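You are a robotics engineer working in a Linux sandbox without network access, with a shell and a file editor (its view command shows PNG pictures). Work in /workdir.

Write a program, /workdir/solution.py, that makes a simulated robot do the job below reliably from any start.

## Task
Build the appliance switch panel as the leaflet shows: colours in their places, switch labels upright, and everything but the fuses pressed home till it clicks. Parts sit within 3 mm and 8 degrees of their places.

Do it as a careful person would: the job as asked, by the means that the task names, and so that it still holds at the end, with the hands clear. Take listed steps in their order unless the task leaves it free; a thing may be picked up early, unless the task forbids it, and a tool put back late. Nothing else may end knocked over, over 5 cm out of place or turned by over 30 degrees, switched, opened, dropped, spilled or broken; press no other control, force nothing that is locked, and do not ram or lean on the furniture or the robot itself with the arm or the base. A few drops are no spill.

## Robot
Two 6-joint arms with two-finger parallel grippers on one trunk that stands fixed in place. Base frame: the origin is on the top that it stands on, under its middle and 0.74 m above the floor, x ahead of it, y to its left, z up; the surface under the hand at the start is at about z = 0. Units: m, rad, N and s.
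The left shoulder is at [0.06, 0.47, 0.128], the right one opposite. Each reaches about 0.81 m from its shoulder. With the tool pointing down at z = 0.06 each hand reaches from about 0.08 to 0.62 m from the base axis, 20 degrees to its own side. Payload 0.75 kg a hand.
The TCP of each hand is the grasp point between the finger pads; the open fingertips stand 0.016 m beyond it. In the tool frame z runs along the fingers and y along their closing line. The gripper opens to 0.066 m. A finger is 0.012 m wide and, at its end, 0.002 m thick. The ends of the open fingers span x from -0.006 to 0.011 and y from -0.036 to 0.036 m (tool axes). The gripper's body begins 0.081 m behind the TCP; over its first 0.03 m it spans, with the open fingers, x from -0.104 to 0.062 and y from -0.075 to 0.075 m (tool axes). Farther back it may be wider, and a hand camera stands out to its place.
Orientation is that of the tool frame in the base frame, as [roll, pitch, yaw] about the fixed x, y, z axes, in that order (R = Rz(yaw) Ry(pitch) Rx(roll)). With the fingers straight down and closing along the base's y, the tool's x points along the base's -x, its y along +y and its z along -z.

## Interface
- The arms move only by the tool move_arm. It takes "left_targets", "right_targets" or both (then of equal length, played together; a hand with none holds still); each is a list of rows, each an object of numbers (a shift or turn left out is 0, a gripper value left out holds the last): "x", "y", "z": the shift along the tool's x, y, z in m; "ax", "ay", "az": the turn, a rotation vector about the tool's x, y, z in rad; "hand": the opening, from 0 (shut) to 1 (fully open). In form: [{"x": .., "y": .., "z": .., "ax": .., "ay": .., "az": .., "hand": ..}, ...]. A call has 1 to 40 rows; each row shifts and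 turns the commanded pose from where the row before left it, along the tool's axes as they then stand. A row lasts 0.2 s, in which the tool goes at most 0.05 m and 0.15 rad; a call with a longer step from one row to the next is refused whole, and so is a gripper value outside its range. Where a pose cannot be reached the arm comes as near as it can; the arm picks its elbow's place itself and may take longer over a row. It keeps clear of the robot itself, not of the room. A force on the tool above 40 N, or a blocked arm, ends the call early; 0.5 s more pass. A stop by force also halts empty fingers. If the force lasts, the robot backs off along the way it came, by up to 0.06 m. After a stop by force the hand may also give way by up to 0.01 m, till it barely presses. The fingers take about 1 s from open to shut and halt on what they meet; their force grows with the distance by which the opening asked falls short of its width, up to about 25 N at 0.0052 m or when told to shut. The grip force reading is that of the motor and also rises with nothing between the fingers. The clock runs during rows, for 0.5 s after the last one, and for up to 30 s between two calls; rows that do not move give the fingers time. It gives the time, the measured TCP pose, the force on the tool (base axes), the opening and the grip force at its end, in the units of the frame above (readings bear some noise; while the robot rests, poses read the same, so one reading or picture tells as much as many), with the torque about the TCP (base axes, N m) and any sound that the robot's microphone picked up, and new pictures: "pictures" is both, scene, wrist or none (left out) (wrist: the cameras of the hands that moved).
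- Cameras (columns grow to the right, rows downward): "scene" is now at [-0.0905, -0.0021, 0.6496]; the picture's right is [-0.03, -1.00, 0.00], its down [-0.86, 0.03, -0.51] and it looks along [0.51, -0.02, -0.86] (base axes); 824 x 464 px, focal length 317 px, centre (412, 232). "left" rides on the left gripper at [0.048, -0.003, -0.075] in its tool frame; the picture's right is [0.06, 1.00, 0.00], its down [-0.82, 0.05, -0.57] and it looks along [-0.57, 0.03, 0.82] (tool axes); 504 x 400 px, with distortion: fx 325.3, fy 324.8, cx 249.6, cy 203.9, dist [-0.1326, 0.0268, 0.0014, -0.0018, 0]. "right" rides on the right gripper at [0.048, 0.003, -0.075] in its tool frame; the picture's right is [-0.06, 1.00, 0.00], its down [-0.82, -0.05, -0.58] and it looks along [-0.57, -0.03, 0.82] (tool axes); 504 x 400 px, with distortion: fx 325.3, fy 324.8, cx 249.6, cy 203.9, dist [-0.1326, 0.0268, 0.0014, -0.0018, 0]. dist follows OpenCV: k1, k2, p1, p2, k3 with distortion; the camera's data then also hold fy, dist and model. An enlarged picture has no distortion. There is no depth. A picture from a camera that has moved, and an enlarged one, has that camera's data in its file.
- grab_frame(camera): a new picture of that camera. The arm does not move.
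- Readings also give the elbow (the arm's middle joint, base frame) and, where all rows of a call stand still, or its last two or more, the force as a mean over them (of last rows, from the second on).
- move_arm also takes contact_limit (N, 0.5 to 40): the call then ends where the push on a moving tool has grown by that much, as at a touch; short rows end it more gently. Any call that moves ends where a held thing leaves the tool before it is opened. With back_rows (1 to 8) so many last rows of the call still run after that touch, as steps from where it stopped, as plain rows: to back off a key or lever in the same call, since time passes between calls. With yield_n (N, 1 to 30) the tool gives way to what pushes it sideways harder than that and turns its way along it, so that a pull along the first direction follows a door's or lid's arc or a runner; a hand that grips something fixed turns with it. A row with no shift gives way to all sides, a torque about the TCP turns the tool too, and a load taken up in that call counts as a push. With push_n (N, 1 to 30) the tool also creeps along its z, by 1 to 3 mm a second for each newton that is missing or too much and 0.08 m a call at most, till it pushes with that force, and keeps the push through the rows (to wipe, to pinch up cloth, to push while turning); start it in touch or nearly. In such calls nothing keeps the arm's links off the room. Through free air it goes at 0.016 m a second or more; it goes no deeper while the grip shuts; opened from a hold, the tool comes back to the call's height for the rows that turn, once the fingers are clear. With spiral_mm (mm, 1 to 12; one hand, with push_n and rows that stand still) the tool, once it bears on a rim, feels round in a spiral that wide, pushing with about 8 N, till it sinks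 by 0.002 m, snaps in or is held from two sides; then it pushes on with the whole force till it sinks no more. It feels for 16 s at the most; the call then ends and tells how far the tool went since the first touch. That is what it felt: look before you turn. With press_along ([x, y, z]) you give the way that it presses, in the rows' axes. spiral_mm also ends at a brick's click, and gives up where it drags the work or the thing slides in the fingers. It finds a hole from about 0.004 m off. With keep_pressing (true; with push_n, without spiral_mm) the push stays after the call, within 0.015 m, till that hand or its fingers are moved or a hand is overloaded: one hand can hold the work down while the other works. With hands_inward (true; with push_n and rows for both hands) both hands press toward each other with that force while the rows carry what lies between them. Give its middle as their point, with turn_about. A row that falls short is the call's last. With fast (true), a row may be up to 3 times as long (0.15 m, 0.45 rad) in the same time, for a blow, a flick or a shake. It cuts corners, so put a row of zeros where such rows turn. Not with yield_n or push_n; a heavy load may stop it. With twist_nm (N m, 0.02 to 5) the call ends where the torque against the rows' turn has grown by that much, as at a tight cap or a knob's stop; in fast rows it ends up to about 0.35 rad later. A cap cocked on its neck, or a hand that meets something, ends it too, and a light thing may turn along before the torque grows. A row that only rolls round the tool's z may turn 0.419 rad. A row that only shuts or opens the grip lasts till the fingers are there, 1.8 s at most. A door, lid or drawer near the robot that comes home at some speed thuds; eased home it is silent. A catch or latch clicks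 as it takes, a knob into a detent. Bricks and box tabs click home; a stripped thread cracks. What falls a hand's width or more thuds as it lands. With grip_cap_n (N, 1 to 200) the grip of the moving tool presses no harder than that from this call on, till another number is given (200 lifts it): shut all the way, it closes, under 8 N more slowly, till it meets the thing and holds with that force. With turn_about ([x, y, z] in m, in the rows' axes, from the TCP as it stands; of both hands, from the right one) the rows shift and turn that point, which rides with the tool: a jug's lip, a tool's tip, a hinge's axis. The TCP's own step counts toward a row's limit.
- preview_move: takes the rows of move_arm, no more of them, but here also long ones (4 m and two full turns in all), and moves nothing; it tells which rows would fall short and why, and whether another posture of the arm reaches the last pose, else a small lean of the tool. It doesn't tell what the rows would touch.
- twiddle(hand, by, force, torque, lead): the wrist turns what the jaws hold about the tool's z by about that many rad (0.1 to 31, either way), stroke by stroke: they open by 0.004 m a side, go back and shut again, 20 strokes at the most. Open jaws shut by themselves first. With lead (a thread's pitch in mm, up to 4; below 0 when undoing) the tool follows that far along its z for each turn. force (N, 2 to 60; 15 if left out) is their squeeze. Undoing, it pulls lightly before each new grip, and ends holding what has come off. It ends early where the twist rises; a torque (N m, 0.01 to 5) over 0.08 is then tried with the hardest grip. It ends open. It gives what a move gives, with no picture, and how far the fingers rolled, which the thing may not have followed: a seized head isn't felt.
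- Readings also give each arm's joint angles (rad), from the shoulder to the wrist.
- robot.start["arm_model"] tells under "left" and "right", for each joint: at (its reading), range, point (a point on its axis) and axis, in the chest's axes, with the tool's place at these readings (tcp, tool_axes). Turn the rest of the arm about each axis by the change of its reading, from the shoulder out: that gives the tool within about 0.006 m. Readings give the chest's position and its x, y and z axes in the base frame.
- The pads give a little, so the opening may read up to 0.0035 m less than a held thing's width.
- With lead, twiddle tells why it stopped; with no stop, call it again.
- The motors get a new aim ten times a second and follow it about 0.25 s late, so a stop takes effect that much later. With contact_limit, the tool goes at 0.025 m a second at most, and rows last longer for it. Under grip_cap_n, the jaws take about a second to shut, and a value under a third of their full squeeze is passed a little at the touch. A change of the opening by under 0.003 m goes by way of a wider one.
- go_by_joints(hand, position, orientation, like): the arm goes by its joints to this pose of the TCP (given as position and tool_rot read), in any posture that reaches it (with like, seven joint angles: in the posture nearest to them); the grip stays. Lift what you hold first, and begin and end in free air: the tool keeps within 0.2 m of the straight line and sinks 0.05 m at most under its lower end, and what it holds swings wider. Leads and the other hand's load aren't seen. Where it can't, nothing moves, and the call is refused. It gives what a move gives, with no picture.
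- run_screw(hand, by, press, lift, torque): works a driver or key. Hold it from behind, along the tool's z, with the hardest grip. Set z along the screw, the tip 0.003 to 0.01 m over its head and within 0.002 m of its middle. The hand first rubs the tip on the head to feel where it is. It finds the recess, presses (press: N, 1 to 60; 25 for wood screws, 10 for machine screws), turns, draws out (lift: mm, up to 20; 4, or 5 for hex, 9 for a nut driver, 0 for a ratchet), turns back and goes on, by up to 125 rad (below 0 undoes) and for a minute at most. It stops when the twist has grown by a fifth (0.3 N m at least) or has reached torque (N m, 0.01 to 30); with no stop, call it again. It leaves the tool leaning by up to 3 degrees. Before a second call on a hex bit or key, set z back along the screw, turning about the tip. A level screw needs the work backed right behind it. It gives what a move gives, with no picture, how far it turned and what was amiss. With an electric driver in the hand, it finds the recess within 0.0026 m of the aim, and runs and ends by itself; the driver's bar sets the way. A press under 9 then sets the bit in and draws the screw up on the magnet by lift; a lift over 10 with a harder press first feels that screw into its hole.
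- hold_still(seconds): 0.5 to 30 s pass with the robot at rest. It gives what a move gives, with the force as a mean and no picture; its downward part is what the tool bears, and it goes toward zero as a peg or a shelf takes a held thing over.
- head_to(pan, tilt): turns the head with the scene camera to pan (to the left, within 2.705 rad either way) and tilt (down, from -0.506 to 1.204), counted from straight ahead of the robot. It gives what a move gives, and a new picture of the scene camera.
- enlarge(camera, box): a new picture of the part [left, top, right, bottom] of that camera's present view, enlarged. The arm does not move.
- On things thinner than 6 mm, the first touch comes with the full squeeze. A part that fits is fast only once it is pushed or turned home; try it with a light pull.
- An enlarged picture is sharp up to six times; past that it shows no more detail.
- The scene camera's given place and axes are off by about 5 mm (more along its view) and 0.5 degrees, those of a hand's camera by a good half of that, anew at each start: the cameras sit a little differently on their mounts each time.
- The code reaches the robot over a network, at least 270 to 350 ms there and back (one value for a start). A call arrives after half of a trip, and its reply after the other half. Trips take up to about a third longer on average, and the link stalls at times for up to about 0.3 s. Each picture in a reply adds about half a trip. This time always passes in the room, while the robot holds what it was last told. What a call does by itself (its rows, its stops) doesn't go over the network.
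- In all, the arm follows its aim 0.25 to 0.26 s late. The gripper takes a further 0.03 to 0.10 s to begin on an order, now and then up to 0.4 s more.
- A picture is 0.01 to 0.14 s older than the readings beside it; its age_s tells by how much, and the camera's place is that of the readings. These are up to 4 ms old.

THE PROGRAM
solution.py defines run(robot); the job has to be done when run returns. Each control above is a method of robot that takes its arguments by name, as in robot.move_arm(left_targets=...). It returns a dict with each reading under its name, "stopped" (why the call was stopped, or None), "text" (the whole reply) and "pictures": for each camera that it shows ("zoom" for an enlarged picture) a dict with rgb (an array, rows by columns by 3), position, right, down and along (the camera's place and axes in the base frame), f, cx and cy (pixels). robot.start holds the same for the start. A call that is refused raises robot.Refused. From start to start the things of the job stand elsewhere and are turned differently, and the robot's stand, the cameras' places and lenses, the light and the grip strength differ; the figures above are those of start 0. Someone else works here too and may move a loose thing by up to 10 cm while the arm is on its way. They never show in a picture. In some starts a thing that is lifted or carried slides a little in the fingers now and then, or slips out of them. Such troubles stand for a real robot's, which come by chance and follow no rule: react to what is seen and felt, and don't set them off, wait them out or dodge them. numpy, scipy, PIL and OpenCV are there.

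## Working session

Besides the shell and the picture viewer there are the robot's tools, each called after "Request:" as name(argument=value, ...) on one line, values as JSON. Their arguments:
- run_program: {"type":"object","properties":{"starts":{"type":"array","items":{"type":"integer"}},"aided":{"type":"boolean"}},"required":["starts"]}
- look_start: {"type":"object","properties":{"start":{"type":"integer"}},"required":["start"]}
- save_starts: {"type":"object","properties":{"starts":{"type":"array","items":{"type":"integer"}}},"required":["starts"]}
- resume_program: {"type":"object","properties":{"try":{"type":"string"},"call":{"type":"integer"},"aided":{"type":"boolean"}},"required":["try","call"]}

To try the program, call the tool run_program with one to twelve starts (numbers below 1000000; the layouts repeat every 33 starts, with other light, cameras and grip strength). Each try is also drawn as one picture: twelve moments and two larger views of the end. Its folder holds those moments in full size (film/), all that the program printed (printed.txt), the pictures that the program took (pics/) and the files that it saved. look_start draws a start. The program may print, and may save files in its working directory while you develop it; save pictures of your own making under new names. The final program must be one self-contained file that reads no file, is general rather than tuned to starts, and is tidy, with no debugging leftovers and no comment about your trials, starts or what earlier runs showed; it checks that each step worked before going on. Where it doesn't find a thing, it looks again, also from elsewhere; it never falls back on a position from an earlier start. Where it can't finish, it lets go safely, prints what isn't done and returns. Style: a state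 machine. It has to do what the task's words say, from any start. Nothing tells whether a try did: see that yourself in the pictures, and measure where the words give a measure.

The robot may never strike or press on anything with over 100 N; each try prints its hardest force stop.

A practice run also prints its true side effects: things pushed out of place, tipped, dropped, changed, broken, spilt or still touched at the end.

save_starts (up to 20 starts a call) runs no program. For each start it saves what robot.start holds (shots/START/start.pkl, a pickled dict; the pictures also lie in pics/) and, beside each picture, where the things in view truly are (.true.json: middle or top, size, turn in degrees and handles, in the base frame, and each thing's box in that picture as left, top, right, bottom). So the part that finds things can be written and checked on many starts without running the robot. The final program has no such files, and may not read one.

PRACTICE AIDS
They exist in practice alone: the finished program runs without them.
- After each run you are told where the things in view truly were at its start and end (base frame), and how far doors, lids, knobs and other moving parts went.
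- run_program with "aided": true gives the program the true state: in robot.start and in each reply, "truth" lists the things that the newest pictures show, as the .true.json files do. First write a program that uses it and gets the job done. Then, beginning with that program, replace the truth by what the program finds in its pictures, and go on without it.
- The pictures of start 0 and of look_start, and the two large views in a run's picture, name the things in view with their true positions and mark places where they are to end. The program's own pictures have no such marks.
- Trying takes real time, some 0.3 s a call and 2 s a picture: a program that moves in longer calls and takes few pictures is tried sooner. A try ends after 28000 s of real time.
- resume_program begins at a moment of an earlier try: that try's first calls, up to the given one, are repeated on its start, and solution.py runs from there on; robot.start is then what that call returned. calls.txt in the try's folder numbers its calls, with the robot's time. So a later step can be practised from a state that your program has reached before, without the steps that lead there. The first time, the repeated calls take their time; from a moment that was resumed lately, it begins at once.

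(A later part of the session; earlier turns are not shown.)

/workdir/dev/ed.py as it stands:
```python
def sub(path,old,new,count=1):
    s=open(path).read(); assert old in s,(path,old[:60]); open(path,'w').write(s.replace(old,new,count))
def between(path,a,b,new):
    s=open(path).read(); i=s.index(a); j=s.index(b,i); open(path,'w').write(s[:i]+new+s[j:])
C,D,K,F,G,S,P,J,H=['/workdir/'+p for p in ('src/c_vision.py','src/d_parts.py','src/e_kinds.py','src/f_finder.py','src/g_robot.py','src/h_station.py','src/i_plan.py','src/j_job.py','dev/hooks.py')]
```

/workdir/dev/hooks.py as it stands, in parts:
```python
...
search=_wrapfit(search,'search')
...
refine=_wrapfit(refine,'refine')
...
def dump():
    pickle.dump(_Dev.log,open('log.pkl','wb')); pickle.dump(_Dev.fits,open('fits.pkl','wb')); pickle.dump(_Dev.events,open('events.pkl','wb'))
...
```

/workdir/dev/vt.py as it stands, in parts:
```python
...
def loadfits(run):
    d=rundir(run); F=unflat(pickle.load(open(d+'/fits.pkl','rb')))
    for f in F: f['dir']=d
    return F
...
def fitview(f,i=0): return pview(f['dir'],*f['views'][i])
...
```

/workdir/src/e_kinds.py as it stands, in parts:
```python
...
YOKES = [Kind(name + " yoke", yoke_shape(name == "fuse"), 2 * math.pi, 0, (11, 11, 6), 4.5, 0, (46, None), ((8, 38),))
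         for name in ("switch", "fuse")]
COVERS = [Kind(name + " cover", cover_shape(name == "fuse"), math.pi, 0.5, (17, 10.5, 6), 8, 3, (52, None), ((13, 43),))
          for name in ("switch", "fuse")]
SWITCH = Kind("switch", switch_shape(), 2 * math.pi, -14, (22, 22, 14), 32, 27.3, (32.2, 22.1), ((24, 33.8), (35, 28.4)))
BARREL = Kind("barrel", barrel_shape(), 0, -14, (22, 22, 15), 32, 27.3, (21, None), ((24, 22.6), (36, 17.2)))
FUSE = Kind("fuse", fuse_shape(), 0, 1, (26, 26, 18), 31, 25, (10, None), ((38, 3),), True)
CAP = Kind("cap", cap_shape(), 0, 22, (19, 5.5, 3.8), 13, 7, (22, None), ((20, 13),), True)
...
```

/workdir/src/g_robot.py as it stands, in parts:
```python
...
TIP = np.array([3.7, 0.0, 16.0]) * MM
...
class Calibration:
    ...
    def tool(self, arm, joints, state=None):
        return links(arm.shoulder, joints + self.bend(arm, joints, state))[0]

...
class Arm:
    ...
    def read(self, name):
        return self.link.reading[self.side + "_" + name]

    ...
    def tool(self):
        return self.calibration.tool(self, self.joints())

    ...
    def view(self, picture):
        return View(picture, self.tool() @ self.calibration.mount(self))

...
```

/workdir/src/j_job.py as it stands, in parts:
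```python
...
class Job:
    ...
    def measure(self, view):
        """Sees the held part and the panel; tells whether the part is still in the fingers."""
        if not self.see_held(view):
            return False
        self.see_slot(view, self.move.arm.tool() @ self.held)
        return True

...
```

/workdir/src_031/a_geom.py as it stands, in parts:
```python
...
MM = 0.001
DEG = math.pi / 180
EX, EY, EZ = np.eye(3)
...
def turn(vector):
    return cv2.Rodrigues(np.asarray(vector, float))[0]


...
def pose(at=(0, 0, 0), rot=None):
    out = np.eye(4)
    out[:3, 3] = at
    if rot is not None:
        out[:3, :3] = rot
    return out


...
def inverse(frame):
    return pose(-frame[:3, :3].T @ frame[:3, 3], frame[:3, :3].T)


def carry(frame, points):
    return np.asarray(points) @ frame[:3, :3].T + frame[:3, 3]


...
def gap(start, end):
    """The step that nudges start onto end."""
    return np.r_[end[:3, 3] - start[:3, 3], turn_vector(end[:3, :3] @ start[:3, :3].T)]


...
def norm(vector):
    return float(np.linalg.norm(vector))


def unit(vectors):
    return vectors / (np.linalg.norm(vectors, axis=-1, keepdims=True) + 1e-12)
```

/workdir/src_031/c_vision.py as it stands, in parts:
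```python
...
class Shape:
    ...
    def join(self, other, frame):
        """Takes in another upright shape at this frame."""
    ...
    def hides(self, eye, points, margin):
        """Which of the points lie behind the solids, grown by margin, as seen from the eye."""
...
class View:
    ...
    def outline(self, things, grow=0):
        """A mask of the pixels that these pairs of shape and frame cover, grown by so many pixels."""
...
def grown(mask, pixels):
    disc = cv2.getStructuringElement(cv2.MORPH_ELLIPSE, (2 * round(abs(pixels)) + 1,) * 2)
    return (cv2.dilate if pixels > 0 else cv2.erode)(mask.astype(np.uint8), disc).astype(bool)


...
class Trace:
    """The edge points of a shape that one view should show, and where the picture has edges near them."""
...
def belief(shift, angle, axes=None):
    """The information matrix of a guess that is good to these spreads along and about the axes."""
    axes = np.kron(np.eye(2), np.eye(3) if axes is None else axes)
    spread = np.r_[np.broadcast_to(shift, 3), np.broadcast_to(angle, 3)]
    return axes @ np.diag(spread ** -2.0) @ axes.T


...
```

View /workdir/dev/m.png

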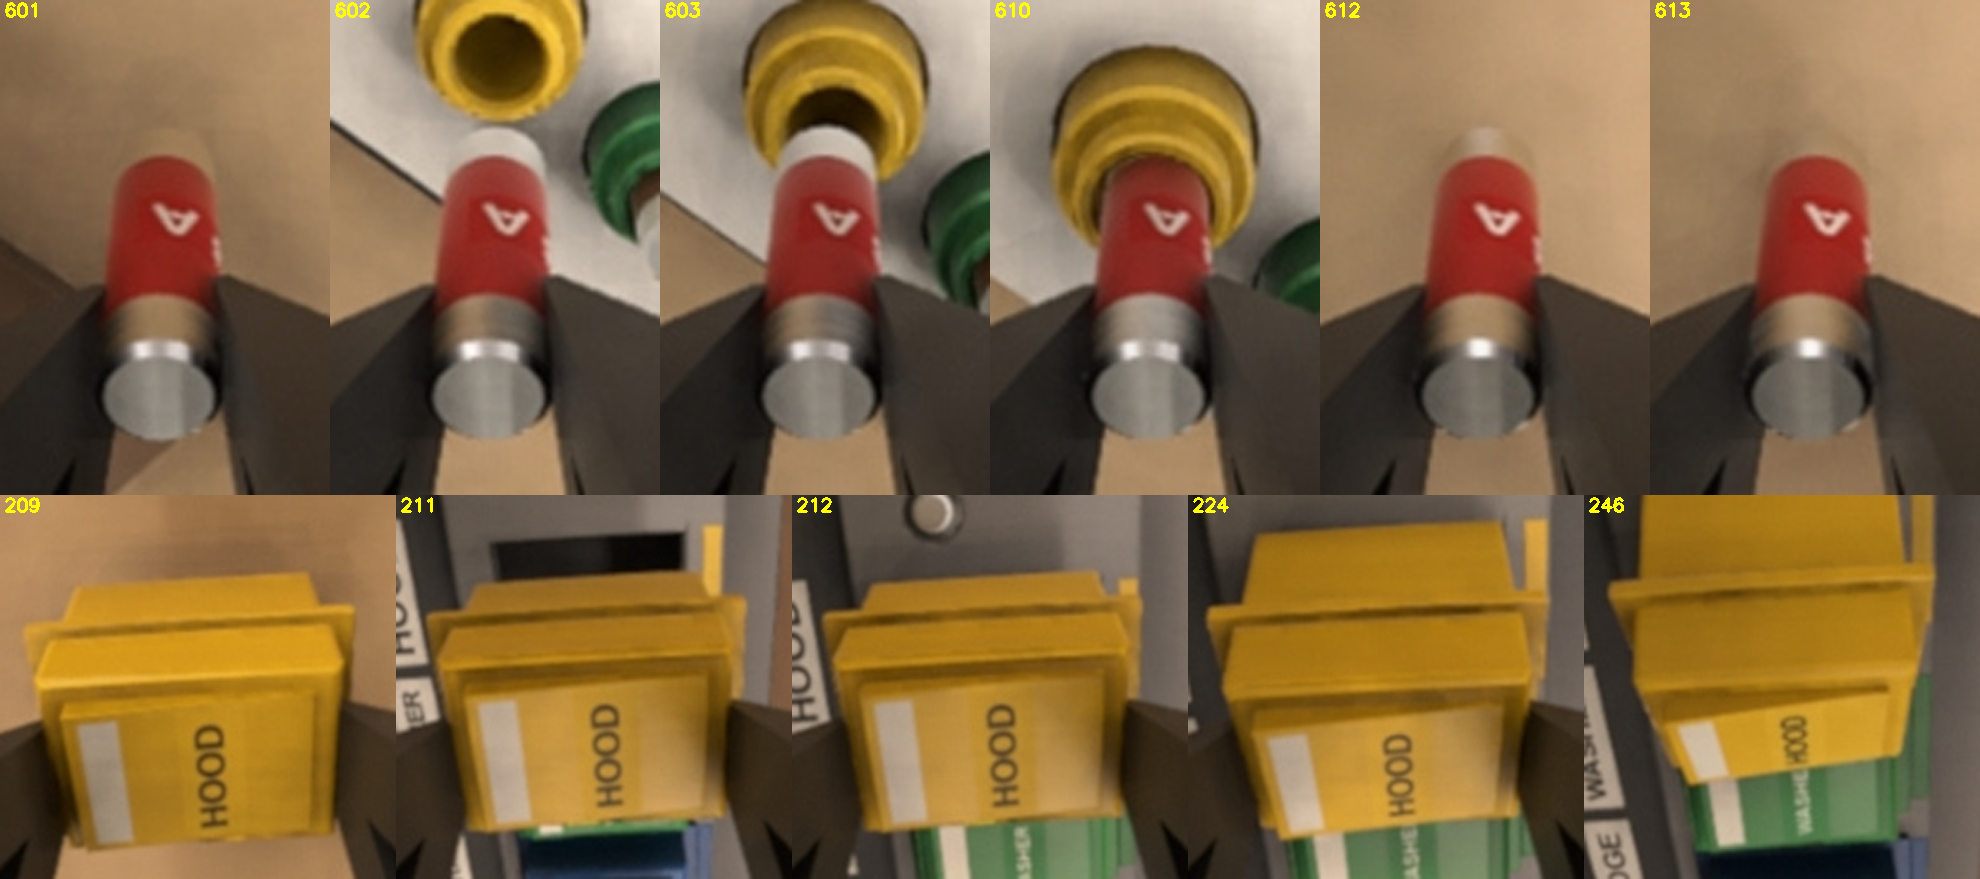

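```bash
cd /workdir && cat src/c_vision.py
```

```text
# ---------------------------------------------------------------- edge models

class Shape:
    """A rigid thing as edges that a camera can see and convex solids that hide edges. Built in mm."""

    def __init__(self, spacing):
        self.spacing = spacing
        self.rows = np.zeros((0, 16))
        self.walls = []
        self.solids = []
        self.corners = []

    def _add(self, points, along, face_a, face_b, bright, weight):
        n = len(points)
        parts = [np.broadcast_to(p, (n, 3)) for p in (np.asarray(points) * MM, along, face_a, face_b, bright)]
        self.rows = np.vstack([self.rows, np.column_stack(parts + [np.full(n, weight)])])

    def line(self, a, b, face_a, face_b, bright=(0, 0, 0), weight=1.0, count=None):
        """A straight edge between two faces; bright points to its brighter side where that is known."""
        a, b = np.array(a, float), np.array(b, float)
        n = count or max(2, round(norm(b - a) / self.spacing))
        share = (np.arange(n) + 1.0) / (n + 1)
        self._add(a + share[:, None] * (b - a), unit(b - a), face_a, face_b, bright, weight)

    def rect(self, centre, size, faces=((0, 1), (0, 1)), bright=0, weight=1.0, rot=None):
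        """A level rectangle between two faces, each given by the outward and upward part of its normal."""
        rot = np.eye(3) if rot is None else rot
        half = np.array([size[0], size[1], 0.0]) / 2
        for out, side in ((EX, EY), (-EX, EY), (EY, EX), (-EY, EX)):
            self.line(centre + rot @ ((out - side) * half), centre + rot @ ((out + side) * half),
                      *(rot @ (out * a + EZ * b) for a, b in faces), rot @ out * bright, weight)

    def ring(self, centre, diameter, faces=((0, 1), (0, 1)), bright=0, weight=1.0):
        n = max(12, round(math.pi * diameter / self.spacing))
        angle = (np.arange(n) + 0.5) * 2 * math.pi / n
        out = np.column_stack([np.cos(angle), np.sin(angle), np.zeros(n)])
        self._add(centre + out * diameter / 2, np.cross(EZ, out), *(out * a + EZ * b for a, b in faces),
                  out * bright, weight)

    def posts(self, size, low, high, weight=1.0, bevel=0.0):
        """The four upright edges of a box, each split in two by a bevel."""
        for sx, sy in product((-1, 1), repeat=2):
            x, y, slant = sx * size[0] / 2, sy * size[1] / 2, unit(np.array([sx, sy, 0.0]))
            edges = [(x, y - sy * bevel, EX * sx, slant), (x - sx * bevel, y, slant, EY * sy)]
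            for x, y, face_a, face_b in edges if bevel else [(x, y, EX * sx, EY * sy)]:
                self.line((x, y, low), (x, y, high), face_a, face_b, weight=weight)

    def wall(self, diameter, low, high, weight=1.0, at=(0, 0)):
        """The wall of an upright cylinder, whose outline depends on the viewpoint."""
        n = max(2, round((high - low) / self.spacing))
        heights = low + (np.arange(n) + 1.0) / (n + 1) * (high - low)
        self.walls.append((np.array([at[0], at[1], 0.0]) * MM, diameter / 2 * MM, heights * MM, weight))

    def tier(self, size, low, high, under=0.0, over=0.0, weight=1.0, at=(0, 0)):
        """A drum (size is its diameter) or a box with bevels at its foot and top; None leaves that end bare."""
        rim = self.ring if np.isscalar(size) else self.rect
        size, slant, levels = np.array(size, float), math.sqrt(0.5), []
        for z, bevel, up in ((low, under, -1), (high, over, 1)):
            if bevel:
                rim((*at, z), size - 2 * bevel, ((0, up), (slant, slant * up)), weight=weight)
                rim((*at, z - up * bevel), size, ((1, 0), (slant, slant * up)), weight=weight)
            elif bevel is not None:
                rim((*at, z), size, ((0, up), (1, 0)), weight=weight)
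            levels += [(z, size - 2 * (bevel or 0)), (z - up * (bevel or 0), size)]
        if size.ndim:
            self.posts(size, levels[1][0], levels[3][0], weight, min(over or under or 0, 0.5))
            outline = np.array(list(product((-0.5, 0.5), repeat=2)))
        else:
            self.wall(size, levels[1][0], levels[3][0], weight, at)
            outline = np.array([(math.cos(a), math.sin(a)) for a in np.arange(16) * math.pi / 8]) / 2
        self.solid([(*(point + at), z) for z, width in levels for point in outline * width])

    def solid(self, points):
        points = np.asarray(points, float) * MM
        self.solids.append(np.unique(ConvexHull(points).equations.round(7), axis=0))
        self.corners.append(points)

    def box(self, size, low, high, at=(0, 0)):
        self.solid([(at[0] + sx * size[0] / 2, at[1] + sy * size[1] / 2, z)
                    for sx, sy, z in product((-1, 1), (-1, 1), (low, high))])

    def join(self, other, frame):
        """Takes in another upright shape at this frame."""
        rows = other.rows.copy()
        rows[:, :15] = (rows[:, :15].reshape(-1, 3) @ frame[:3, :3].T).reshape(-1, 15)
        rows[:, :3] += frame[:3, 3]
        self.rows = np.vstack([self.rows, rows])
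        self.walls += [(carry(frame, at), *rest) for at, *rest in other.walls]
        self.solids += [planes @ inverse(frame) for planes in other.solids]
        self.corners += [carry(frame, points) for points in other.corners]
        return self

    def edges(self, eye):
        """Rows of point, direction, two faces, bright side and weight that face the eye."""
        sight = unit(eye - self.rows[:, :3])
        facing = np.sort([(sight * self.rows[:, 6:9]).sum(1), (sight * self.rows[:, 9:12]).sum(1)], axis=0)
        alike = (self.rows[:, 6:9] * self.rows[:, 9:12]).sum(1)
        rows = self.rows.copy()
        rows[(facing[0] > 0.1) & (alike > 0.5) & (alike < 0.9), 15] *= 0.25
        found = [rows[facing[1] > np.where(alike > 0.9, 0.12, 0.0)]]
        for at, radius, heights, weight in self.walls:
            away = norm((eye - at)[:2])
            if away < 1.2 * radius:
                continue
            for sign in (-1, 1):
                angle = math.atan2(*(eye - at)[1::-1]) + sign * math.acos(radius / away)
                rows = np.zeros((len(heights), 16))
                rows[:, :3] = at + radius * np.array([math.cos(angle), math.sin(angle), 0]) + heights[:, None] * EZ
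                rows[:, 3:6], rows[:, 15] = EZ, weight
                found.append(rows)
        return np.vstack(found)

    def hides(self, eye, points, margin):
        """Which of the points lie behind the solids, grown by margin, as seen from the eye."""
        hidden = np.zeros(len(points), bool)
        rays = points - eye
        ways = unit(rays)
        for planes, corners in zip(self.solids, self.corners):
            middle = corners.mean(0)
            radius = np.linalg.norm(corners - middle, axis=1).max() + 2 * abs(margin)
            near = ~hidden & ((ways @ (middle - eye)) ** 2 > norm(middle - eye) ** 2 - radius ** 2)
            rate = rays[near] @ planes[:, :3].T
            rate[np.abs(rate) < 1e-12] = 1e-12
            reach = -(planes[:, :3] @ eye + planes[:, 3] - margin) / rate
            enter = np.where(rate < 0, reach, 0).max(1)
            hidden[near] = enter < np.minimum(np.where(rate > 0, reach, 9).min(1), 1)
        return hidden

    def distance(self, points, limit):
        """How far each point lies outside the solids, up to limit; too little near their edges, never too much."""
        out = np.full(len(points), limit)
        every = np.vstack(self.corners)
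        close = np.flatnonzero(((points > every.min(0) - limit) & (points < every.max(0) + limit)).all(1))
        for planes, corners in zip(self.solids, self.corners) if len(close) else ():
            near = close[((points[close] > corners.min(0) - limit) & (points[close] < corners.max(0) + limit)).all(1)]
            out[near] = np.minimum(out[near], (points[near] @ planes[:, :3].T + planes[:, 3]).max(1))
        return out


class View:
    """A picture with its lens and the frame of its camera (x right, y down, z ahead)."""

    def __init__(self, picture, frame):
        self.rgb = np.ascontiguousarray(picture["rgb"])
        self.soft = cv2.GaussianBlur(self.rgb.astype(np.float32), (0, 0), 0.7)
        self.focal = np.array([picture["f"], picture.get("fy", picture["f"])], float)
        self.centre = np.array([picture["cx"], picture["cy"]], float) - 0.5
        self.dist = np.array(picture["dist"], float) if picture.get("dist") is not None else np.zeros(5)
        self.size = np.array(self.rgb.shape[1::-1])
        self.frame = frame
        self._maps = None

    @property
    def eye(self):
        return self.frame[:3, 3]

    def crop(self, pixel, radius):
        """The part of this view round a pixel, and where its corner lies."""
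        left, top = np.clip(np.round(pixel - radius), 0, self.size - 8).astype(int)
        right, bottom = np.clip(np.round(pixel + radius), (left + 8, top + 8), self.size).astype(int)
        part = copy.copy(self)
        part.rgb, part.soft = self.rgb[top:bottom, left:right], self.soft[top:bottom, left:right]
        part.centre, part.size, part._maps = self.centre - (left, top), np.array([right - left, bottom - top]), None
        return part, np.s_[top:bottom, left:right]

    def scale(self, point):
        """Pixels to the metre at a point."""
        return self.focal[0] / max((point - self.eye) @ self.frame[:3, 2], 0.02)

    def outline(self, things, grow=0):
        """A mask of the pixels that these pairs of shape and frame cover, grown by so many pixels."""
        mask = np.zeros(self.size[::-1], np.uint8)
        for shape, frame in things:
            for corners in shape.corners:
                points = carry(frame, corners)
                depth = (points - self.eye) @ self.frame[:3, 2]
                if depth.max() > 0.02 and depth.min() < 0.02:
                    front, back = points[depth >= 0.02, None], points[depth < 0.02]
                    share = (depth[depth >= 0.02, None] - 0.02) / (depth[depth >= 0.02, None] - depth[depth < 0.02])
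                    points = np.vstack([front[:, 0], (front + share[..., None] * (back - front)).reshape(-1, 3)])
                if depth.max() > 0.02:
                    hull = cv2.convexHull(np.round(self.project(points) * 8).astype(np.int32))
                    cv2.fillConvexPoly(mask, hull, 1, shift=3)
        return grown(mask, grow)

    def project(self, points):
        local = (np.atleast_2d(points) - self.eye) @ self.frame[:3, :3]
        x, y = np.clip(local[:, :2] / np.maximum(local[:, 2:], 1e-4), -4, 4).T
        k1, k2, p1, p2, _ = self.dist
        r2 = x * x + y * y
        radial = 1 + k1 * r2 + k2 * r2 * r2
        bent = np.column_stack([x * radial + 2 * p1 * x * y + p2 * (r2 + 2 * x * x),
                                y * radial + p1 * (r2 + 2 * y * y) + 2 * p2 * x * y])
        return bent * self.focal + self.centre

    def rays(self, pixels):
        plain = (np.atleast_2d(pixels) - self.centre) / self.focal
        plain = cv2.undistortPoints(plain[:, None, :].astype(np.float64), np.eye(3), self.dist)[:, 0]
        return unit(np.column_stack([plain, np.ones(len(plain))])) @ self.frame[:3, :3].T

    def on_level(self, pixels, height):
        rays = self.rays(pixels)
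        return self.eye + rays * (height - self.eye[2]) / np.minimum(rays[:, 2:], -1e-3)

    def inside(self, pixels, border=3):
        return ((pixels > border) & (pixels < self.size - 1 - border)).all(-1)

    def colours(self, pixels):
        pixels = np.asarray(pixels, np.float32)
        grid = pixels.reshape(len(pixels), -1, 2)
        out = cv2.remap(self.soft, grid[..., 0], grid[..., 1], cv2.INTER_LINEAR, borderMode=cv2.BORDER_REPLICATE)
        return out.reshape(pixels.shape[:-1] + (3,))

    def edge_maps(self):
        """How edge-like each pixel is across twelve directions: brightening, then either way."""
        if self._maps is None:
            gx, gy = (cv2.Sobel(self.soft, -1, *d, ksize=3, scale=1 / 8) for d in ((1, 0), (0, 1)))
            floor = edge_floor(self.soft.mean(2))
            total = np.sqrt((gx * gx + gy * gy).mean(2)) + 1e-3
            rising, falling, either = [], [], []
            for angle in np.arange(12) * math.pi / 12:
                slope = gx * math.cos(angle) + gy * math.sin(angle)
                size = np.sqrt((slope * slope).mean(2))
                like = (size / total) ** 8 * size ** 2 / (size ** 2 + 2 * floor ** 2)
                up = slope.sum(2) > 0
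                for maps, layer in ((rising, like * up), (falling, like * ~up), (either, like)):
                    maps.append(cv2.GaussianBlur(layer.astype(np.float32), (0, 0), 1.6))
            self._maps = np.array(rising + falling + either)
        return self._maps


def grown(mask, pixels):
    disc = cv2.getStructuringElement(cv2.MORPH_ELLIPSE, (2 * round(abs(pixels)) + 1,) * 2)
    return (cv2.dilate if pixels > 0 else cv2.erode)(mask.astype(np.uint8), disc).astype(bool)


def edge_floor(brightness):
    return 1.0 + 0.016 * brightness


class Trace:
    """The edge points of a shape that one view should show, and where the picture has edges near them."""

    def __init__(self, view, shape, frame, blockers=()):
        eye = carry(inverse(frame), view.eye)
        rows = shape.edges(eye)
        rows = rows[~shape.hides(eye, rows[:, :3], -0.25 * MM)]
        points = carry(frame, rows[:, :3])
        keep = view.inside(view.project(points)) & ((points - view.eye) @ view.frame[:3, 2] > 0.02)
        for other, place, margin in blockers:
            back = inverse(place)
            keep[keep] = ~other.hides(carry(back, view.eye), carry(back, points[keep]), margin)
        self.view, self.rows = view, rows[keep]
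        self.place(frame)

    def place(self, frame):
        view, rot = self.view, frame[:3, :3]
        self.points = carry(frame, self.rows[:, :3])
        self.pixels = view.project(self.points)
        run = view.project(self.points + self.rows[:, 3:6] @ rot.T * 1e-4) - self.pixels
        self.along = unit(run)
        self.across = self.along[:, ::-1] * (1, -1)
        side = view.project(self.points + self.rows[:, 12:15] @ rot.T * 1e-4) - self.pixels
        self.sign = np.sign((side * self.across).sum(1).round(9))
        self.weight = self.rows[:, 15]

    def measure(self, reach):
        """Offset to the likeliest edge within reach pixels of each point, and how clear that edge is."""
        steps = np.arange(-math.ceil(reach) - 2, math.ceil(reach) + 2.1, 0.5)
        line = self.pixels[:, None] + steps[None, :, None] * self.across[:, None]
        profile = sum(self.view.colours(line + k * self.along[:, None]) for k in (-1.5, 0, 1.5)) / 3
        slope = profile[:, 2:] - profile[:, :-2]
        size = np.sqrt((slope * slope).mean(2))
        floor = edge_floor(profile[:, 1:-1].mean(2))
        left, mid, right = size[:, :-2], size[:, 1:-1], size[:, 2:]
        offset = steps[2:-2] + 0.25 * (left - right) / np.minimum(left - 2 * mid + right, -1e-6)
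        clear = mid ** 2 / (mid ** 2 + 2 * floor[:, 1:-1] ** 2) * (mid >= left) * (mid > right)
        clear *= self.sign[:, None] * slope[:, 1:-1].sum(2) >= 0
        merit = clear * (mid + 1e-6) ** 0.3 * np.exp(-(steps[2:-2] / reach) ** 2) * (np.abs(offset) < reach + 0.5)
        best = (np.arange(len(merit)), merit.argmax(1))
        found = merit[best] > 0
        return offset[best] * found, clear[best] * found

    def slopes(self, pivot):
        """Pixels across each edge for a shift of the shape and a turn about the pivot."""
        view = self.view
        local = (self.points - view.eye) @ view.frame[:3, :3]
        side = self.across * view.focal / local[:, 2:]
        shift = np.column_stack([side, -(side * local[:, :2]).sum(1) / local[:, 2]]) @ view.frame[:3, :3].T
        return np.hstack([shift, np.cross(self.points - pivot, shift)])


class Fit:
    """A fitted frame, the share of its expected edges that were found and what they tell about it."""

    def __init__(self, frame, share=0.0, count=0, told=None):
        self.frame, self.share, self.count = frame, share, count
        self.told = np.zeros((6, 6)) if told is None else told


def belief(shift, angle, axes=None):
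    """The information matrix of a guess that is good to these spreads along and about the axes."""
    axes = np.kron(np.eye(2), np.eye(3) if axes is None else axes)
    spread = np.r_[np.broadcast_to(shift, 3), np.broadcast_to(angle, 3)]
    return axes @ np.diag(spread ** -2.0) @ axes.T


def refine(views, shape, frame, trust, guess=None, blockers=(), reaches=(5, 3, 2, 1.5)):
    """Moves the frame till the shape's edges lie on those of the views; trust ties it to the guess."""
    guess = frame if guess is None else guess
    fit = Fit(frame)
    for reach in reaches:
        traces = [t for t in (Trace(v, shape, frame, blockers) for v in views) if len(t.rows)]
        if not traces:
            return Fit(frame)
        for _ in range(3):
            slopes = np.vstack([t.slopes(frame[:3, 3]) for t in traces])
            offset, clear = np.hstack([t.measure(reach) for t in traces])
            weight = np.hstack([t.weight for t in traces])
            step, pull = np.zeros(6), trust @ gap(frame, guess)
            for _ in range(4):
                miss = offset - slopes @ step
                scale = 0.3 * reach
                vote = weight * clear / (1 + (miss / scale) ** 2) ** 1.5 / (3 * scale) ** 2
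                told = (slopes.T * vote) @ slopes
                step = np.linalg.solve(told + trust, (slopes.T * vote) @ offset + pull)
            frame = nudged(frame, step)
            for trace in traces:
                trace.place(frame)
        hit = np.minimum(1.5 * clear, 1) * np.exp(-(miss / 1.2) ** 2)
        fit = Fit(frame, float(hit @ weight / weight.sum()), len(weight), told)
    return fit


def slide(view, shape, frame, blockers, reach):
    """The best score of the shape's edges when slid up to reach pixels, and the frame swung there."""
    trace = Trace(view, shape, frame, blockers)
    if len(trace.rows) < 12:
        return 0.0, frame
    pick = np.linspace(0, len(trace.rows) - 1, min(len(trace.rows), 260)).astype(int)
    sign = trace.sign[pick]
    across = trace.across[pick] * np.where(sign < 0, -1, 1)[:, None]
    layer = np.round(np.arctan2(across[:, 1], across[:, 0]) * 12 / math.pi).astype(int) % 24
    layer = np.where(sign == 0, 24 + layer % 12, layer)
    maps, reach = view.edge_maps(), int(reach)
    score = np.zeros((2 * reach + 1, 2 * reach + 1), np.float32)
    width, height = view.size
    for (u, v), k, weight in zip(np.round(trace.pixels[pick]).astype(int), layer, trace.weight[pick]):
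        u0, v0 = max(u - reach, 0), max(v - reach, 0)
        u1, v1 = min(u + reach + 1, width), min(v + reach + 1, height)
        score[v0 - v + reach:v1 - v + reach, u0 - u + reach:u1 - u + reach] += weight * maps[k, v0:v1, u0:u1]
    dv, du = np.unravel_index(score.argmax(), score.shape)
    middle = trace.pixels.mean(0)
    before, after = view.rays([middle, middle + (du - reach, dv - reach)])
    swing = pose(view.eye) @ pose(rot=turn(np.cross(before, after))) @ pose(-view.eye)
    return float(score.max() / trace.weight[pick].sum()), swing @ frame


def search(views, shape, guess, trust, reach, blockers=(), rolls=(0,), depths=(0,), starts=None, keep=3):
    """Finds the shape near the guess: slides it over the first view, then refines the best places."""
    view, tried = views[0], []
    for start, roll, depth in product(starts or [guess], rolls, depths):
        sight = unit(start[:3, 3] - view.eye)
        tried.append(slide(view, shape, nudged(start, np.r_[sight * depth, sight * roll]), blockers, reach))
    tried.sort(key=lambda t: -t[0])
    fits = [refine(views, shape, frame, trust, guess, blockers) for _, frame in tried[:keep]]
    return max(fits, key=lambda f: f.share)
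```

```bash
cd /workdir && cp -r src src_034
python3 - <<'E'
exec(open('/workdir/dev/ed.py').read())
sub(C,'''    def hides(self, eye, points, margin):
        """Which of the points lie behind the solids, grown by margin, as seen from the eye."""
        hidden = np.zeros(len(points), bool)
        rays = points - eye
        ways = unit(rays)
        for planes, corners in zip(self.solids, self.corners):
            middle = corners.mean(0)
            radius = np.linalg.norm(corners - middle, axis=1).max() + 2 * abs(margin)
            near = ~hidden & ((ways @ (middle - eye)) ** 2 > norm(middle - eye) ** 2 - radius ** 2)
            rate = rays[near] @ planes[:, :3].T
            rate[np.abs(rate) < 1e-12] = 1e-12
            reach = -(planes[:, :3] @ eye + planes[:, 3] - margin) / rate
            enter = np.where(rate < 0, reach, 0).max(1)
            hidden[near] = enter < np.minimum(np.where(rate > 0, reach, 9).min(1), 1)
        return hidden
''','''    def hides(self, eye, points, margin):
        """Which of the points lie behind the solids, grown by margin, as seen from the eye."""
        return self.meets(eye, points - eye, margin) < 1

    def meets(self, eye, rays, margin=0.0):
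        """At what share of its length each ray from the eye meets the solids, grown by margin; 1 if it doesn't."""
        first, ways = np.ones(len(rays)), unit(rays)
        for planes, corners in zip(self.solids, self.corners):
            middle = corners.mean(0)
            radius = np.linalg.norm(corners - middle, axis=1).max() + 2 * abs(margin)
            near = (ways @ (middle - eye)) ** 2 > norm(middle - eye) ** 2 - radius ** 2
            rate = rays[near] @ planes[:, :3].T
            rate[np.abs(rate) < 1e-12] = 1e-12
            reach = -(planes[:, :3] @ eye + planes[:, 3] - margin) / rate
            enter = np.where(rate < 0, reach, 0).max(1)
            first[near] = np.minimum(first[near], np.where(enter < np.where(rate > 0, reach, 9).min(1), enter, 1))
        return first
''')
open(C,'a').write('''

def likeness(view, shape, frame, blockers):
    """The shape as this view shows it: with just the edges that are plain there, and with the print on its faces."""
    trace, back = Trace(view, shape, frame, blockers), inverse(frame)
    inner = grown(view.outline([(shape, frame)]), -3) & ~view.outline([blocker[:2] for blocker in blockers[:1]], 5)
    for u, v in np.round(trace.pixels).astype(int):
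        inner[max(v - 3, 0):v + 4, max(u - 3, 0):u + 4] = False
    grey = view.soft.mean(2)
    v, u = np.nonzero(cv2.Canny(grey.astype(np.uint8), 25, 50, L2gradient=True) * inner)
    pick = np.unique(np.linspace(0, len(u) - 1, min(len(u) // 2, len(trace.rows) // 2)).astype(int))
    pixels = np.column_stack([u, v])[pick].astype(float)
    rows = np.zeros((len(pixels), 16))
    if len(pixels):
        slope = np.column_stack([cv2.Sobel(grey, -1, *way)[v[pick], u[pick]] for way in ((1, 0), (0, 1))])
        eye, rays = carry(back, view.eye), view.rays(pixels) @ frame[:3, :3]
        rows[:, :3] = eye + rays * shape.meets(eye, rays)[:, None]
        rows[:, 12:15] = unit(view.rays(pixels + unit(slope)) @ frame[:3, :3] - rays)
        rows[:, 3:6], rows[:, 15] = np.cross(rays, rows[:, 12:15]), 1.0
    like = copy.copy(shape)
    like.walls, like.rows = [], np.vstack([trace.rows, rows[np.linalg.norm(rows[:, :3], axis=1) < 0.2]])
    like.rows[:, 6:9] = like.rows[:, 9:12] = unit(carry(back, view.eye) - like.rows[:, :3])
    trace = Trace(view, like, frame, blockers)
    offset, clear = trace.measure(1.5)
    depth = np.linalg.norm(trace.points - view.eye, axis=1, keepdims=True)
    trace.rows[:, :3] = carry(back, view.eye + view.rays(trace.pixels + offset[:, None] * trace.across) * depth)
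    like.rows = trace.rows[clear > 0.6]
    return like
''')
E
cat > dev/hm.py <<'E'
exec(open('/workdir/dev/vt.py').read())
np.set_printoptions(linewidth=200,suppress=True,precision=1,sign=' ',floatmode='fixed')
U=np.array([1e3,1e3,1e3,1/DEG,1/DEG,1/DEG])
def groups(run):
    F=loadfits(run); out=[]
    for i,f in enumerate(F):
        if f['fn']!='refine': continue
        fresh=len(f['a'][4])==4; later=[g for g in F[i+1:i+3] if g['n']==f['n'] and g['fn']=='search' and g['shape'].rows.shape==f['shape'].rows.shape]
        best=f; 
        for g in later:
            if g['share']>max(best['share']+.1,.55): best=g
        e=dict(f=f,tool=f['a'][3][0][1],blockers=f['a'][3],frame=best['frame'] if best is not f or fresh else f['a'][0],n=f['n'],share=f['share'])
        if fresh: out.append([e])
        elif out: out[-1].append(e)
    return out
def track(view,marks,tool,held,blockers):
    guess,axes=tool@held,tool[:3,:3]
    best=refine([view],marks,guess,belief(.2*MM,.2*DEG),None,blockers,(2,1.5)); s=[best.share]; fits=[]
    pivots=[tool@pose(TIP*.8,turn(EY*a*DEG))@pose(-TIP*.8)@held for a in range(-30,31,5)]
    for enough,play,swing,reach,starts,depths in ((2,2,3,10,None,(0,)),(.7,8,20,40,pivots,(-4*MM,0,4*MM,8*MM))):
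        if max(s)<enough:
            trust=belief(np.array([play,1,play])*MM,np.array([1,swing,1.5])*DEG,axes)
            fit=search([view],marks,guess,trust,reach,blockers,depths=depths,starts=starts,keep=len(depths)); s.append(fit.share); fits.append(fit)
    return s,fits
if __name__=='__main__' and sys.argv[0].endswith('hm.py'):
  for run in sys.argv[1:]:
    R=[]
    for G in groups(run):
        e=G[0]; v=fitview(e['f']); marks=likeness(v,e['f']['shape'],e['frame'],e['blockers']); held=inverse(e['tool'])@e['frame']
        kind=next(k for k in YOKES+COVERS+[SWITCH,BARREL,FUSE,CAP] if k.shape.rows.shape==e['f']['shape'].rows.shape and np.allclose(k.shape.rows,e['f']['shape'].rows))
        for x in G[1:]:
            s,fits=track(fitview(x['f']),marks,x['tool'],held,x['blockers']); b=max(fits,key=lambda f:f.share)
            at=pose(-TIP*.8); d=gap(np.eye(4),at@inverse(x['tool'])@b.frame@inverse(held)@inverse(at))*U; old=gap(np.eye(4),at@inverse(x['tool'])@x['frame']@inverse(held)@inverse(at))*U
            R.append(dict(run=run,kind=kind.name,n=x['n'],n0=e['n'],s=s,d=d,old=old,olds=x['share'],count=len(marks.rows),seen=b.count))
    pickle.dump(R,open(f'/tmp/hm_{run}.pkl','wb'))
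E
head -3 dev/vt.py | cut -c1-200; time (python3 dev/hm.py 034_start81 & python3 dev/hm.py 034_start73; wait)
python3 - <<'E'
import pickle,numpy as np
np.set_printoptions(linewidth=200,suppress=True,precision=1,sign=' ',floatmode='fixed')
for r in ('81','73'):
    for x in pickle.load(open(f'/tmp/hm_034_start{r}.pkl','rb')): print(r,x['kind'][:8].ljust(8),x['n'],x['count'],x['seen'],'%.2f'%x['olds'],'|',' '.join('%.2f'%s for s in x['s']),x['d'][[0,2,4]],x['old'][[0,2,4]] if abs(x['old']).max()>.01 else '')
E
```

```text
import json,glob,pickle,sys
from PIL import Image
for f in sorted(glob.glob('/workdir/src/*.py')): exec(open(f).read())
81 switch y 44 585 584 0.88 | 0.82 0.82 [ 0.0  0.1 -0.0] 
81 switch y 45 585 584 0.87 | 0.76 0.76 [ 0.0  0.1 -0.0] 
81 switch y 50 585 584 0.89 | 0.71 0.71 [-0.0  0.1  0.0] 
81 fuse yok 81 435 432 0.88 | 0.91 0.90 [ 0.0  0.0  0.0] 
81 fuse yok 82 435 432 0.82 | 0.84 0.84 [ 0.1 -0.0  0.0] 
81 fuse yok 87 435 432 0.92 | 0.86 0.86 [ 0.1 -0.0  0.0] 
81 switch   131 552 547 0.31 | 0.29 0.85 [ 0.7  3.5 -1.5] [ 0.5  3.8 -1.1]
81 switch   132 552 546 0.68 | 0.33 0.83 [ 0.7  3.5 -1.8] [ 0.5  3.8 -1.1]
81 switch   140 552 485 0.67 | 0.29 0.80 [ 0.6  3.5 -2.2] [ 0.5  3.8 -1.1]
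81 switch   173 534 531 0.33 | 0.38 0.83 [ 0.9  3.3  0.8] [ 1.0  3.1  0.8]
81 switch   174 534 531 0.76 | 0.36 0.83 [ 0.9  3.4  0.8] [ 1.0  3.1  0.8]
81 switch   180 534 463 0.78 | 0.33 0.79 [ 0.9  3.3  0.5] [ 1.0  3.1  0.8]
81 switch   211 581 579 0.42 | 0.35 0.55 0.86 [ 0.6  3.7 -2.0] [-0.3  3.4 -9.3]
81 switch   212 581 579 0.59 | 0.39 0.87 [ 0.6  3.5 -2.2] [-0.3  3.4 -9.3]
81 switch   224 581 552 0.41 | 0.35 0.48 0.83 [  0.7   2.2  13.8] [  0.8   2.5  13.3]
81 switch   269 577 573 0.74 | 0.89 0.88 [-0.0  0.1  0.2] 
81 switch   270 577 573 0.76 | 0.90 0.90 [-0.0  0.0  0.2] 
81 switch   278 577 509 0.78 | 0.88 0.88 [-0.0  0.1 -0.1] 
73 switch y 45 570 568 0.87 | 0.78 0.78 [ 0.0 -0.0  0.1] 
73 switch y 46 570 568 0.85 | 0.76 0.76 [ 0.0  0.1  0.0] 
73 switch y 52 570 568 0.89 | 0.70 0.70 0.70 [ 0.0  0.0 -0.0] 
73 fuse yok 77 439 437 0.89 | 0.85 0.85 [ 0.0  0.0  0.0] 
73 fuse yok 78 439 437 0.83 | 0.80 0.80 [ 0.1 -0.0  0.0] 
73 fuse yok 84 439 436 0.87 | 0.79 0.79 [ 0.0 -0.0 -0.2] 
73 switch   116 630 625 0.72 | 0.93 0.93 [-0.0  0.0  0.3] 
73 switch   117 630 625 0.74 | 0.93 0.94 [ 0.0 -0.0  0.3] 
73 switch   125 630 557 0.75 | 0.92 0.92 [-0.1  0.0 -0.2] 
73 switch   172 466 461 0.71 | 0.85 0.85 [ 0.1 -0.1  0.3] 
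73 switch   173 466 462 0.71 | 0.84 0.85 [ 0.1 -0.0  0.4] 
73 switch   179 466 395 0.70 | 0.83 0.83 [ 0.1 -0.1 -0.1] 
73 switch   211 530 499 0.75 | 0.86 0.87 [ 0.1  0.1  0.3] 
73 switch   212 530 499 0.75 | 0.86 0.87 [ 0.1  0.0  0.2] 
73 switch   220 530 437 0.79 | 0.78 0.78 [ 0.0  0.0 -0.3] 
73 switch   247 515 496 0.67 | 0.88 0.89 [ 0.1 -0.1  0.3] 
73 switch   248 515 496 0.71 | 0.89 0.90 [ 0.1 -0.1  0.3] 
73 switch   254 515 439 0.67 | 0.85 0.85 [ 0.0 -0.1 -0.1] 
73 barrel   285 401 392 0.67 | 0.88 0.89 [ 0.0  0.0  0.4] 
73 barrel   286 401 392 0.68 | 0.88 0.90 [ 0.0  0.1  0.5] 
73 barrel   291 401 357 0.68 | 0.89 0.89 [-0.0  0.1  0.1] 
73 barrel   323 372 371 0.70 | 0.88 0.88 [ 0.1 -0.1 -0.0] 
73 barrel   324 372 371 0.70 | 0.91 0.92 [ 0.1 -0.1  0.3] 
73 barrel   329 372 333 0.68 | 0.90 0.90 [-0.0  0.1 -0.0] 
73 barrel   359 364 356 0.70 | 0.85 0.88 [-0.1  0.3  0.5] 
73 barrel   360 364 357 0.75 | 0.89 0.91 [-0.1  0.2  0.5] 
73 barrel   368 364 321 0.65 | 0.68 0.88 [-0.1 -0.2 -2.6] [ 0.2 -0.5 -2.0]
73 barrel   399 320 302 0.72 | 0.85 0.85 [-0.1 -0.0  0.1] 
73 barrel   400 320 301 0.69 | 0.83 0.83 [-0.2  0.0  0.2] 
73 barrel   407 320 301 0.70 | 0.76 0.77 [-0.2  0.1  0.3] 
73 switch c 438 478 470 0.15 | 0.19 0.26 0.72 [ -1.2   0.1 -12.7] [ -1.5   0.5 -12.9]
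73 switch c 439 478 472 0.82 | 0.18 0.31 0.72 [ -1.2   0.1 -12.7] [ -1.5   0.5 -12.9]
73 switch c 445 478 286 0.76 | 0.29 0.34 0.87 [ -1.3   0.2 -13.4] [ -1.5   0.5 -12.9]
73 fuse cov 471 352 352 0.89 | 0.95 0.95 [ 0.0 -0.0  0.0] 
73 fuse cov 472 352 352 0.90 | 0.93 0.93 [-0.0  0.0 -0.0] 
73 fuse cov 480 352 236 0.90 | 0.91 0.91 [-0.1  0.0 -0.0] 
73 fuse     512 150 146 0.94 | 0.94 0.94 [ 0.0  0.1  0.0] 
73 fuse     513 150 146 0.95 | 0.95 0.95 [ 0.0  0.1  0.1] 
73 fuse     519 150 104 0.82 | 0.84 0.86 [ 0.1  0.0  0.9] 
73 fuse     537 136 129 0.90 | 0.94 0.95 [-0.0  0.1  0.1] 
73 fuse     538 136 129 0.89 | 0.87 0.89 [-0.0  0.1  0.0] 
73 fuse     556 136 105 0.69 | 0.79 0.81 [-0.1  0.3  0.7] [ 0.3 -0.5  1.0]
73 fuse     575 153 148 0.86 | 0.93 0.94 [-0.1  0.3  0.1] 
73 fuse     576 153 148 0.81 | 0.91 0.91 [ 0.0  0.0 -0.0] 
73 fuse     584 153 126 0.73 | 0.87 0.89 [ 0.1 -0.1  0.2] 
73 fuse     602 152 137 0.79 | 0.95 0.95 [ 0.0 -0.1 -0.1] 
73 fuse     603 152 137 0.76 | 0.96 0.96 [ 0.0  0.0  0.0] 
73 fuse     610 152 117 0.67 | 0.89 0.89 [-0.1  0.2  0.1] [ 10.0   4.3 -25.8]
73 fuse     612 152 136 0.37 | 0.91 0.93 [ 0.0 -0.1 -0.1] [  8.5   3.7 -25.3]
73 fuse     613 152 136 0.68 | 0.90 0.93 [ 0.2 -0.5 -0.2] [  8.5   3.7 -25.3]
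real	0m14.601s
user	0m18.935s
sys	0m1.363s
```

```bash
cd /workdir && time (python3 dev/hm.py 034_start{66,69,70,71,72} 031_start{34,36,38,40,46} & python3 dev/hm.py 034_start{76,77,79,82,84} 031_start{47,48,50,51}; wait)
python3 - <<'E'
import pickle,numpy as np,glob
np.set_printoptions(linewidth=200,suppress=True,precision=1,sign=' ',floatmode='fixed')
R=[x for f in sorted(glob.glob('/tmp/hm_0*.pkl')) for x in pickle.load(open(f,'rb'))]
print(len(R))
for kind in sorted({x['kind'] for x in R}):
    A=[x for x in R if x['kind']==kind]; still=[x for x in A if max(x['s'])<x['s'][0]+.05]
    print(kind,len(A),len(still),'share pct',(np.percentile([x['s'][0] for x in still],[0,2,10,50])*100),'d rms',np.sqrt(np.mean([x['d']**2 for x in still],0))[[0,2,4]]*10)
last=None
for x in R:
    odd=max(x['s'])<.62 or (np.abs(x['d']-x['old'])[[0,2,4]]>(1.2,1.2,2.5)).any()
    if odd: print(x['run'][:3],x['run'][-2:],x['kind'][:8].ljust(8),x['n0'],x['n'],x['count'],x['seen'],'%.2f'%x['olds'],'|',' '.join('%.2f'%s for s in x['s']),x['d'][[0,2,4]],x['old'][[0,2,4]] if abs(x['old']).max()>.01 else '')
E
```

```text
978
barrel 244 236 share pct [ 72.6  75.2  79.5  87.1] d rms [ 1.0  1.4  2.7]
cap 182 175 share pct [ 70.4  77.4  82.6  88.9] d rms [ 0.9  1.3  3.2]
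fuse 216 199 share pct [ 72.0  75.6  81.0  88.6] d rms [ 1.2  2.7  1.8]
fuse cover 62 45 share pct [ 62.8  68.1  84.8  90.4] d rms [ 0.6  0.6  1.5]
fuse yoke 63 61 share pct [ 71.3  72.7  78.2  83.7] d rms [ 0.5  0.6  1.0]
switch 143 129 share pct [ 67.3  73.2  78.4  86.2] d rms [ 1.1  1.4  3.3]
switch cover 32 19 share pct [ 73.7  73.7  74.2  80.5] d rms [ 0.8  0.7  0.4]
switch yoke 36 36 share pct [ 68.5  69.1  69.7  76.9] d rms [ 0.3  0.6  1.3]
031 38 barrel   162 171 341 287 0.59 | 0.27 0.69 0.69 [ 0.9  1.8 -0.2] [ 1.2  0.5 -0.1]
031 38 fuse cov 282 286 370 338 0.05 | 0.09 0.13 0.58 [ -0.7  -1.4 -22.4] [  0.2   1.0  25.2]
031 38 fuse cov 282 287 370 344 0.06 | 0.11 0.20 0.65 [ -1.4  -1.7 -12.9] [  0.2   1.0  25.2]
031 38 fuse cov 347 349 251 248 0.13 | 0.13 0.16 0.24 [-4.1  3.4 30.0] 
031 38 fuse cov 347 350 251 251 0.17 | 0.16 0.25 0.24 [-0.7  0.7 -0.7] 
031 38 fuse cov 347 352 251 251 0.06 | 0.08 0.15 0.15 [  2.9   6.6  31.1] 
031 38 fuse cov 347 353 251 251 0.06 | 0.07 0.14 0.15 [  2.9   6.7  31.1] 
031 46 fuse     254 255 140 136 0.71 | 0.76 0.77 [ 0.1 -0.4 -0.2] [ 0.9 -2.3 -0.6]
031 46 fuse     254 256 140 136 0.87 | 0.77 0.78 [ 0.1 -0.3 -0.1] [ 0.9 -2.3 -0.6]
031 46 fuse     254 265 140 94 0.83 | 0.83 0.82 [-0.1  0.1 -0.1] [ 0.9 -2.3 -0.6]
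031 47 fuse     447 457 124 93 0.64 | 0.81 0.88 [-0.1  0.2 -0.3] [ 0.4 -1.2 -0.9]
031 47 cap      707 723 151 145 0.71 | 0.70 0.71 [ 0.2  0.2  2.8] 
034 69 fuse     596 612 128 85 0.69 | 0.73 0.80 [-0.0  0.3  0.7] [ 0.3  0.8  6.6]
034 69 fuse     596 614 128 103 0.73 | 0.81 0.95 [-0.2  0.7  0.7] [ 0.3  0.8  6.6]
034 69 fuse     684 686 133 127 0.67 | 0.86 0.86 [ 0.0 -0.0 -0.0] [ 0.7 -1.6  0.3]
034 69 fuse     684 695 133 97 0.74 | 0.80 0.88 [-0.1  0.1 -0.2] [ 0.7 -1.6  0.3]
034 70 fuse     585 597 157 112 0.71 | 0.85 0.85 [ 0.0  0.0 -0.0] [ 0.7 -1.2  0.8]
034 73 fuse     601 610 152 117 0.67 | 0.89 0.89 [-0.1  0.2  0.1] [ 10.0   4.3 -25.8]
034 73 fuse     601 612 152 136 0.37 | 0.91 0.93 [ 0.0 -0.1 -0.1] [  8.5   3.7 -25.3]
034 73 fuse     601 613 152 136 0.68 | 0.90 0.93 [ 0.2 -0.5 -0.2] [  8.5   3.7 -25.3]
034 76 barrel   458 459 352 341 0.59 | 0.75 0.78 [-0.1  0.3  0.7] [ 0.5 -1.0  0.4]
034 77 cap      918 936 156 155 0.65 | 0.76 0.77 [ 0.3 -0.0  1.9] [-1.5  0.7 -7.3]
034 77 cap      918 938 156 155 0.78 | 0.88 0.88 [-0.0  0.1  0.1] [-1.5  0.7 -7.3]
034 77 cap      918 956 156 155 0.76 | 0.85 0.85 [-0.1  0.2  0.1] [-1.5  0.7 -7.3]
034 81 switch   209 211 581 579 0.42 | 0.35 0.55 0.86 [ 0.6  3.7 -2.0] [-0.3  3.4 -9.3]
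034 81 switch   209 212 581 579 0.59 | 0.39 0.87 [ 0.6  3.5 -2.2] [-0.3  3.4 -9.3]
034 82 barrel   329 338 366 316 0.62 | 0.67 0.84 [-0.1  0.3  4.4] 
034 82 barrel   425 427 311 303 0.55 | 0.76 0.79 [-0.1  0.3  0.8] [-2.9  4.4  5.0]
034 82 barrel   425 428 311 304 0.64 | 0.77 0.79 [-0.1  0.2  0.7] [-2.9  4.4  5.0]
034 82 barrel   425 434 311 275 0.66 | 0.75 0.76 [-0.1  0.2 -0.3] [-2.9  4.4  5.0]
034 82 fuse     598 608 132 97 0.70 | 0.78 0.78 [ 0.1 -0.3 -0.1] [ 10.3   0.5 -21.6]
real	1m57.024s
user	3m30.118s
sys	0m15.734s
```

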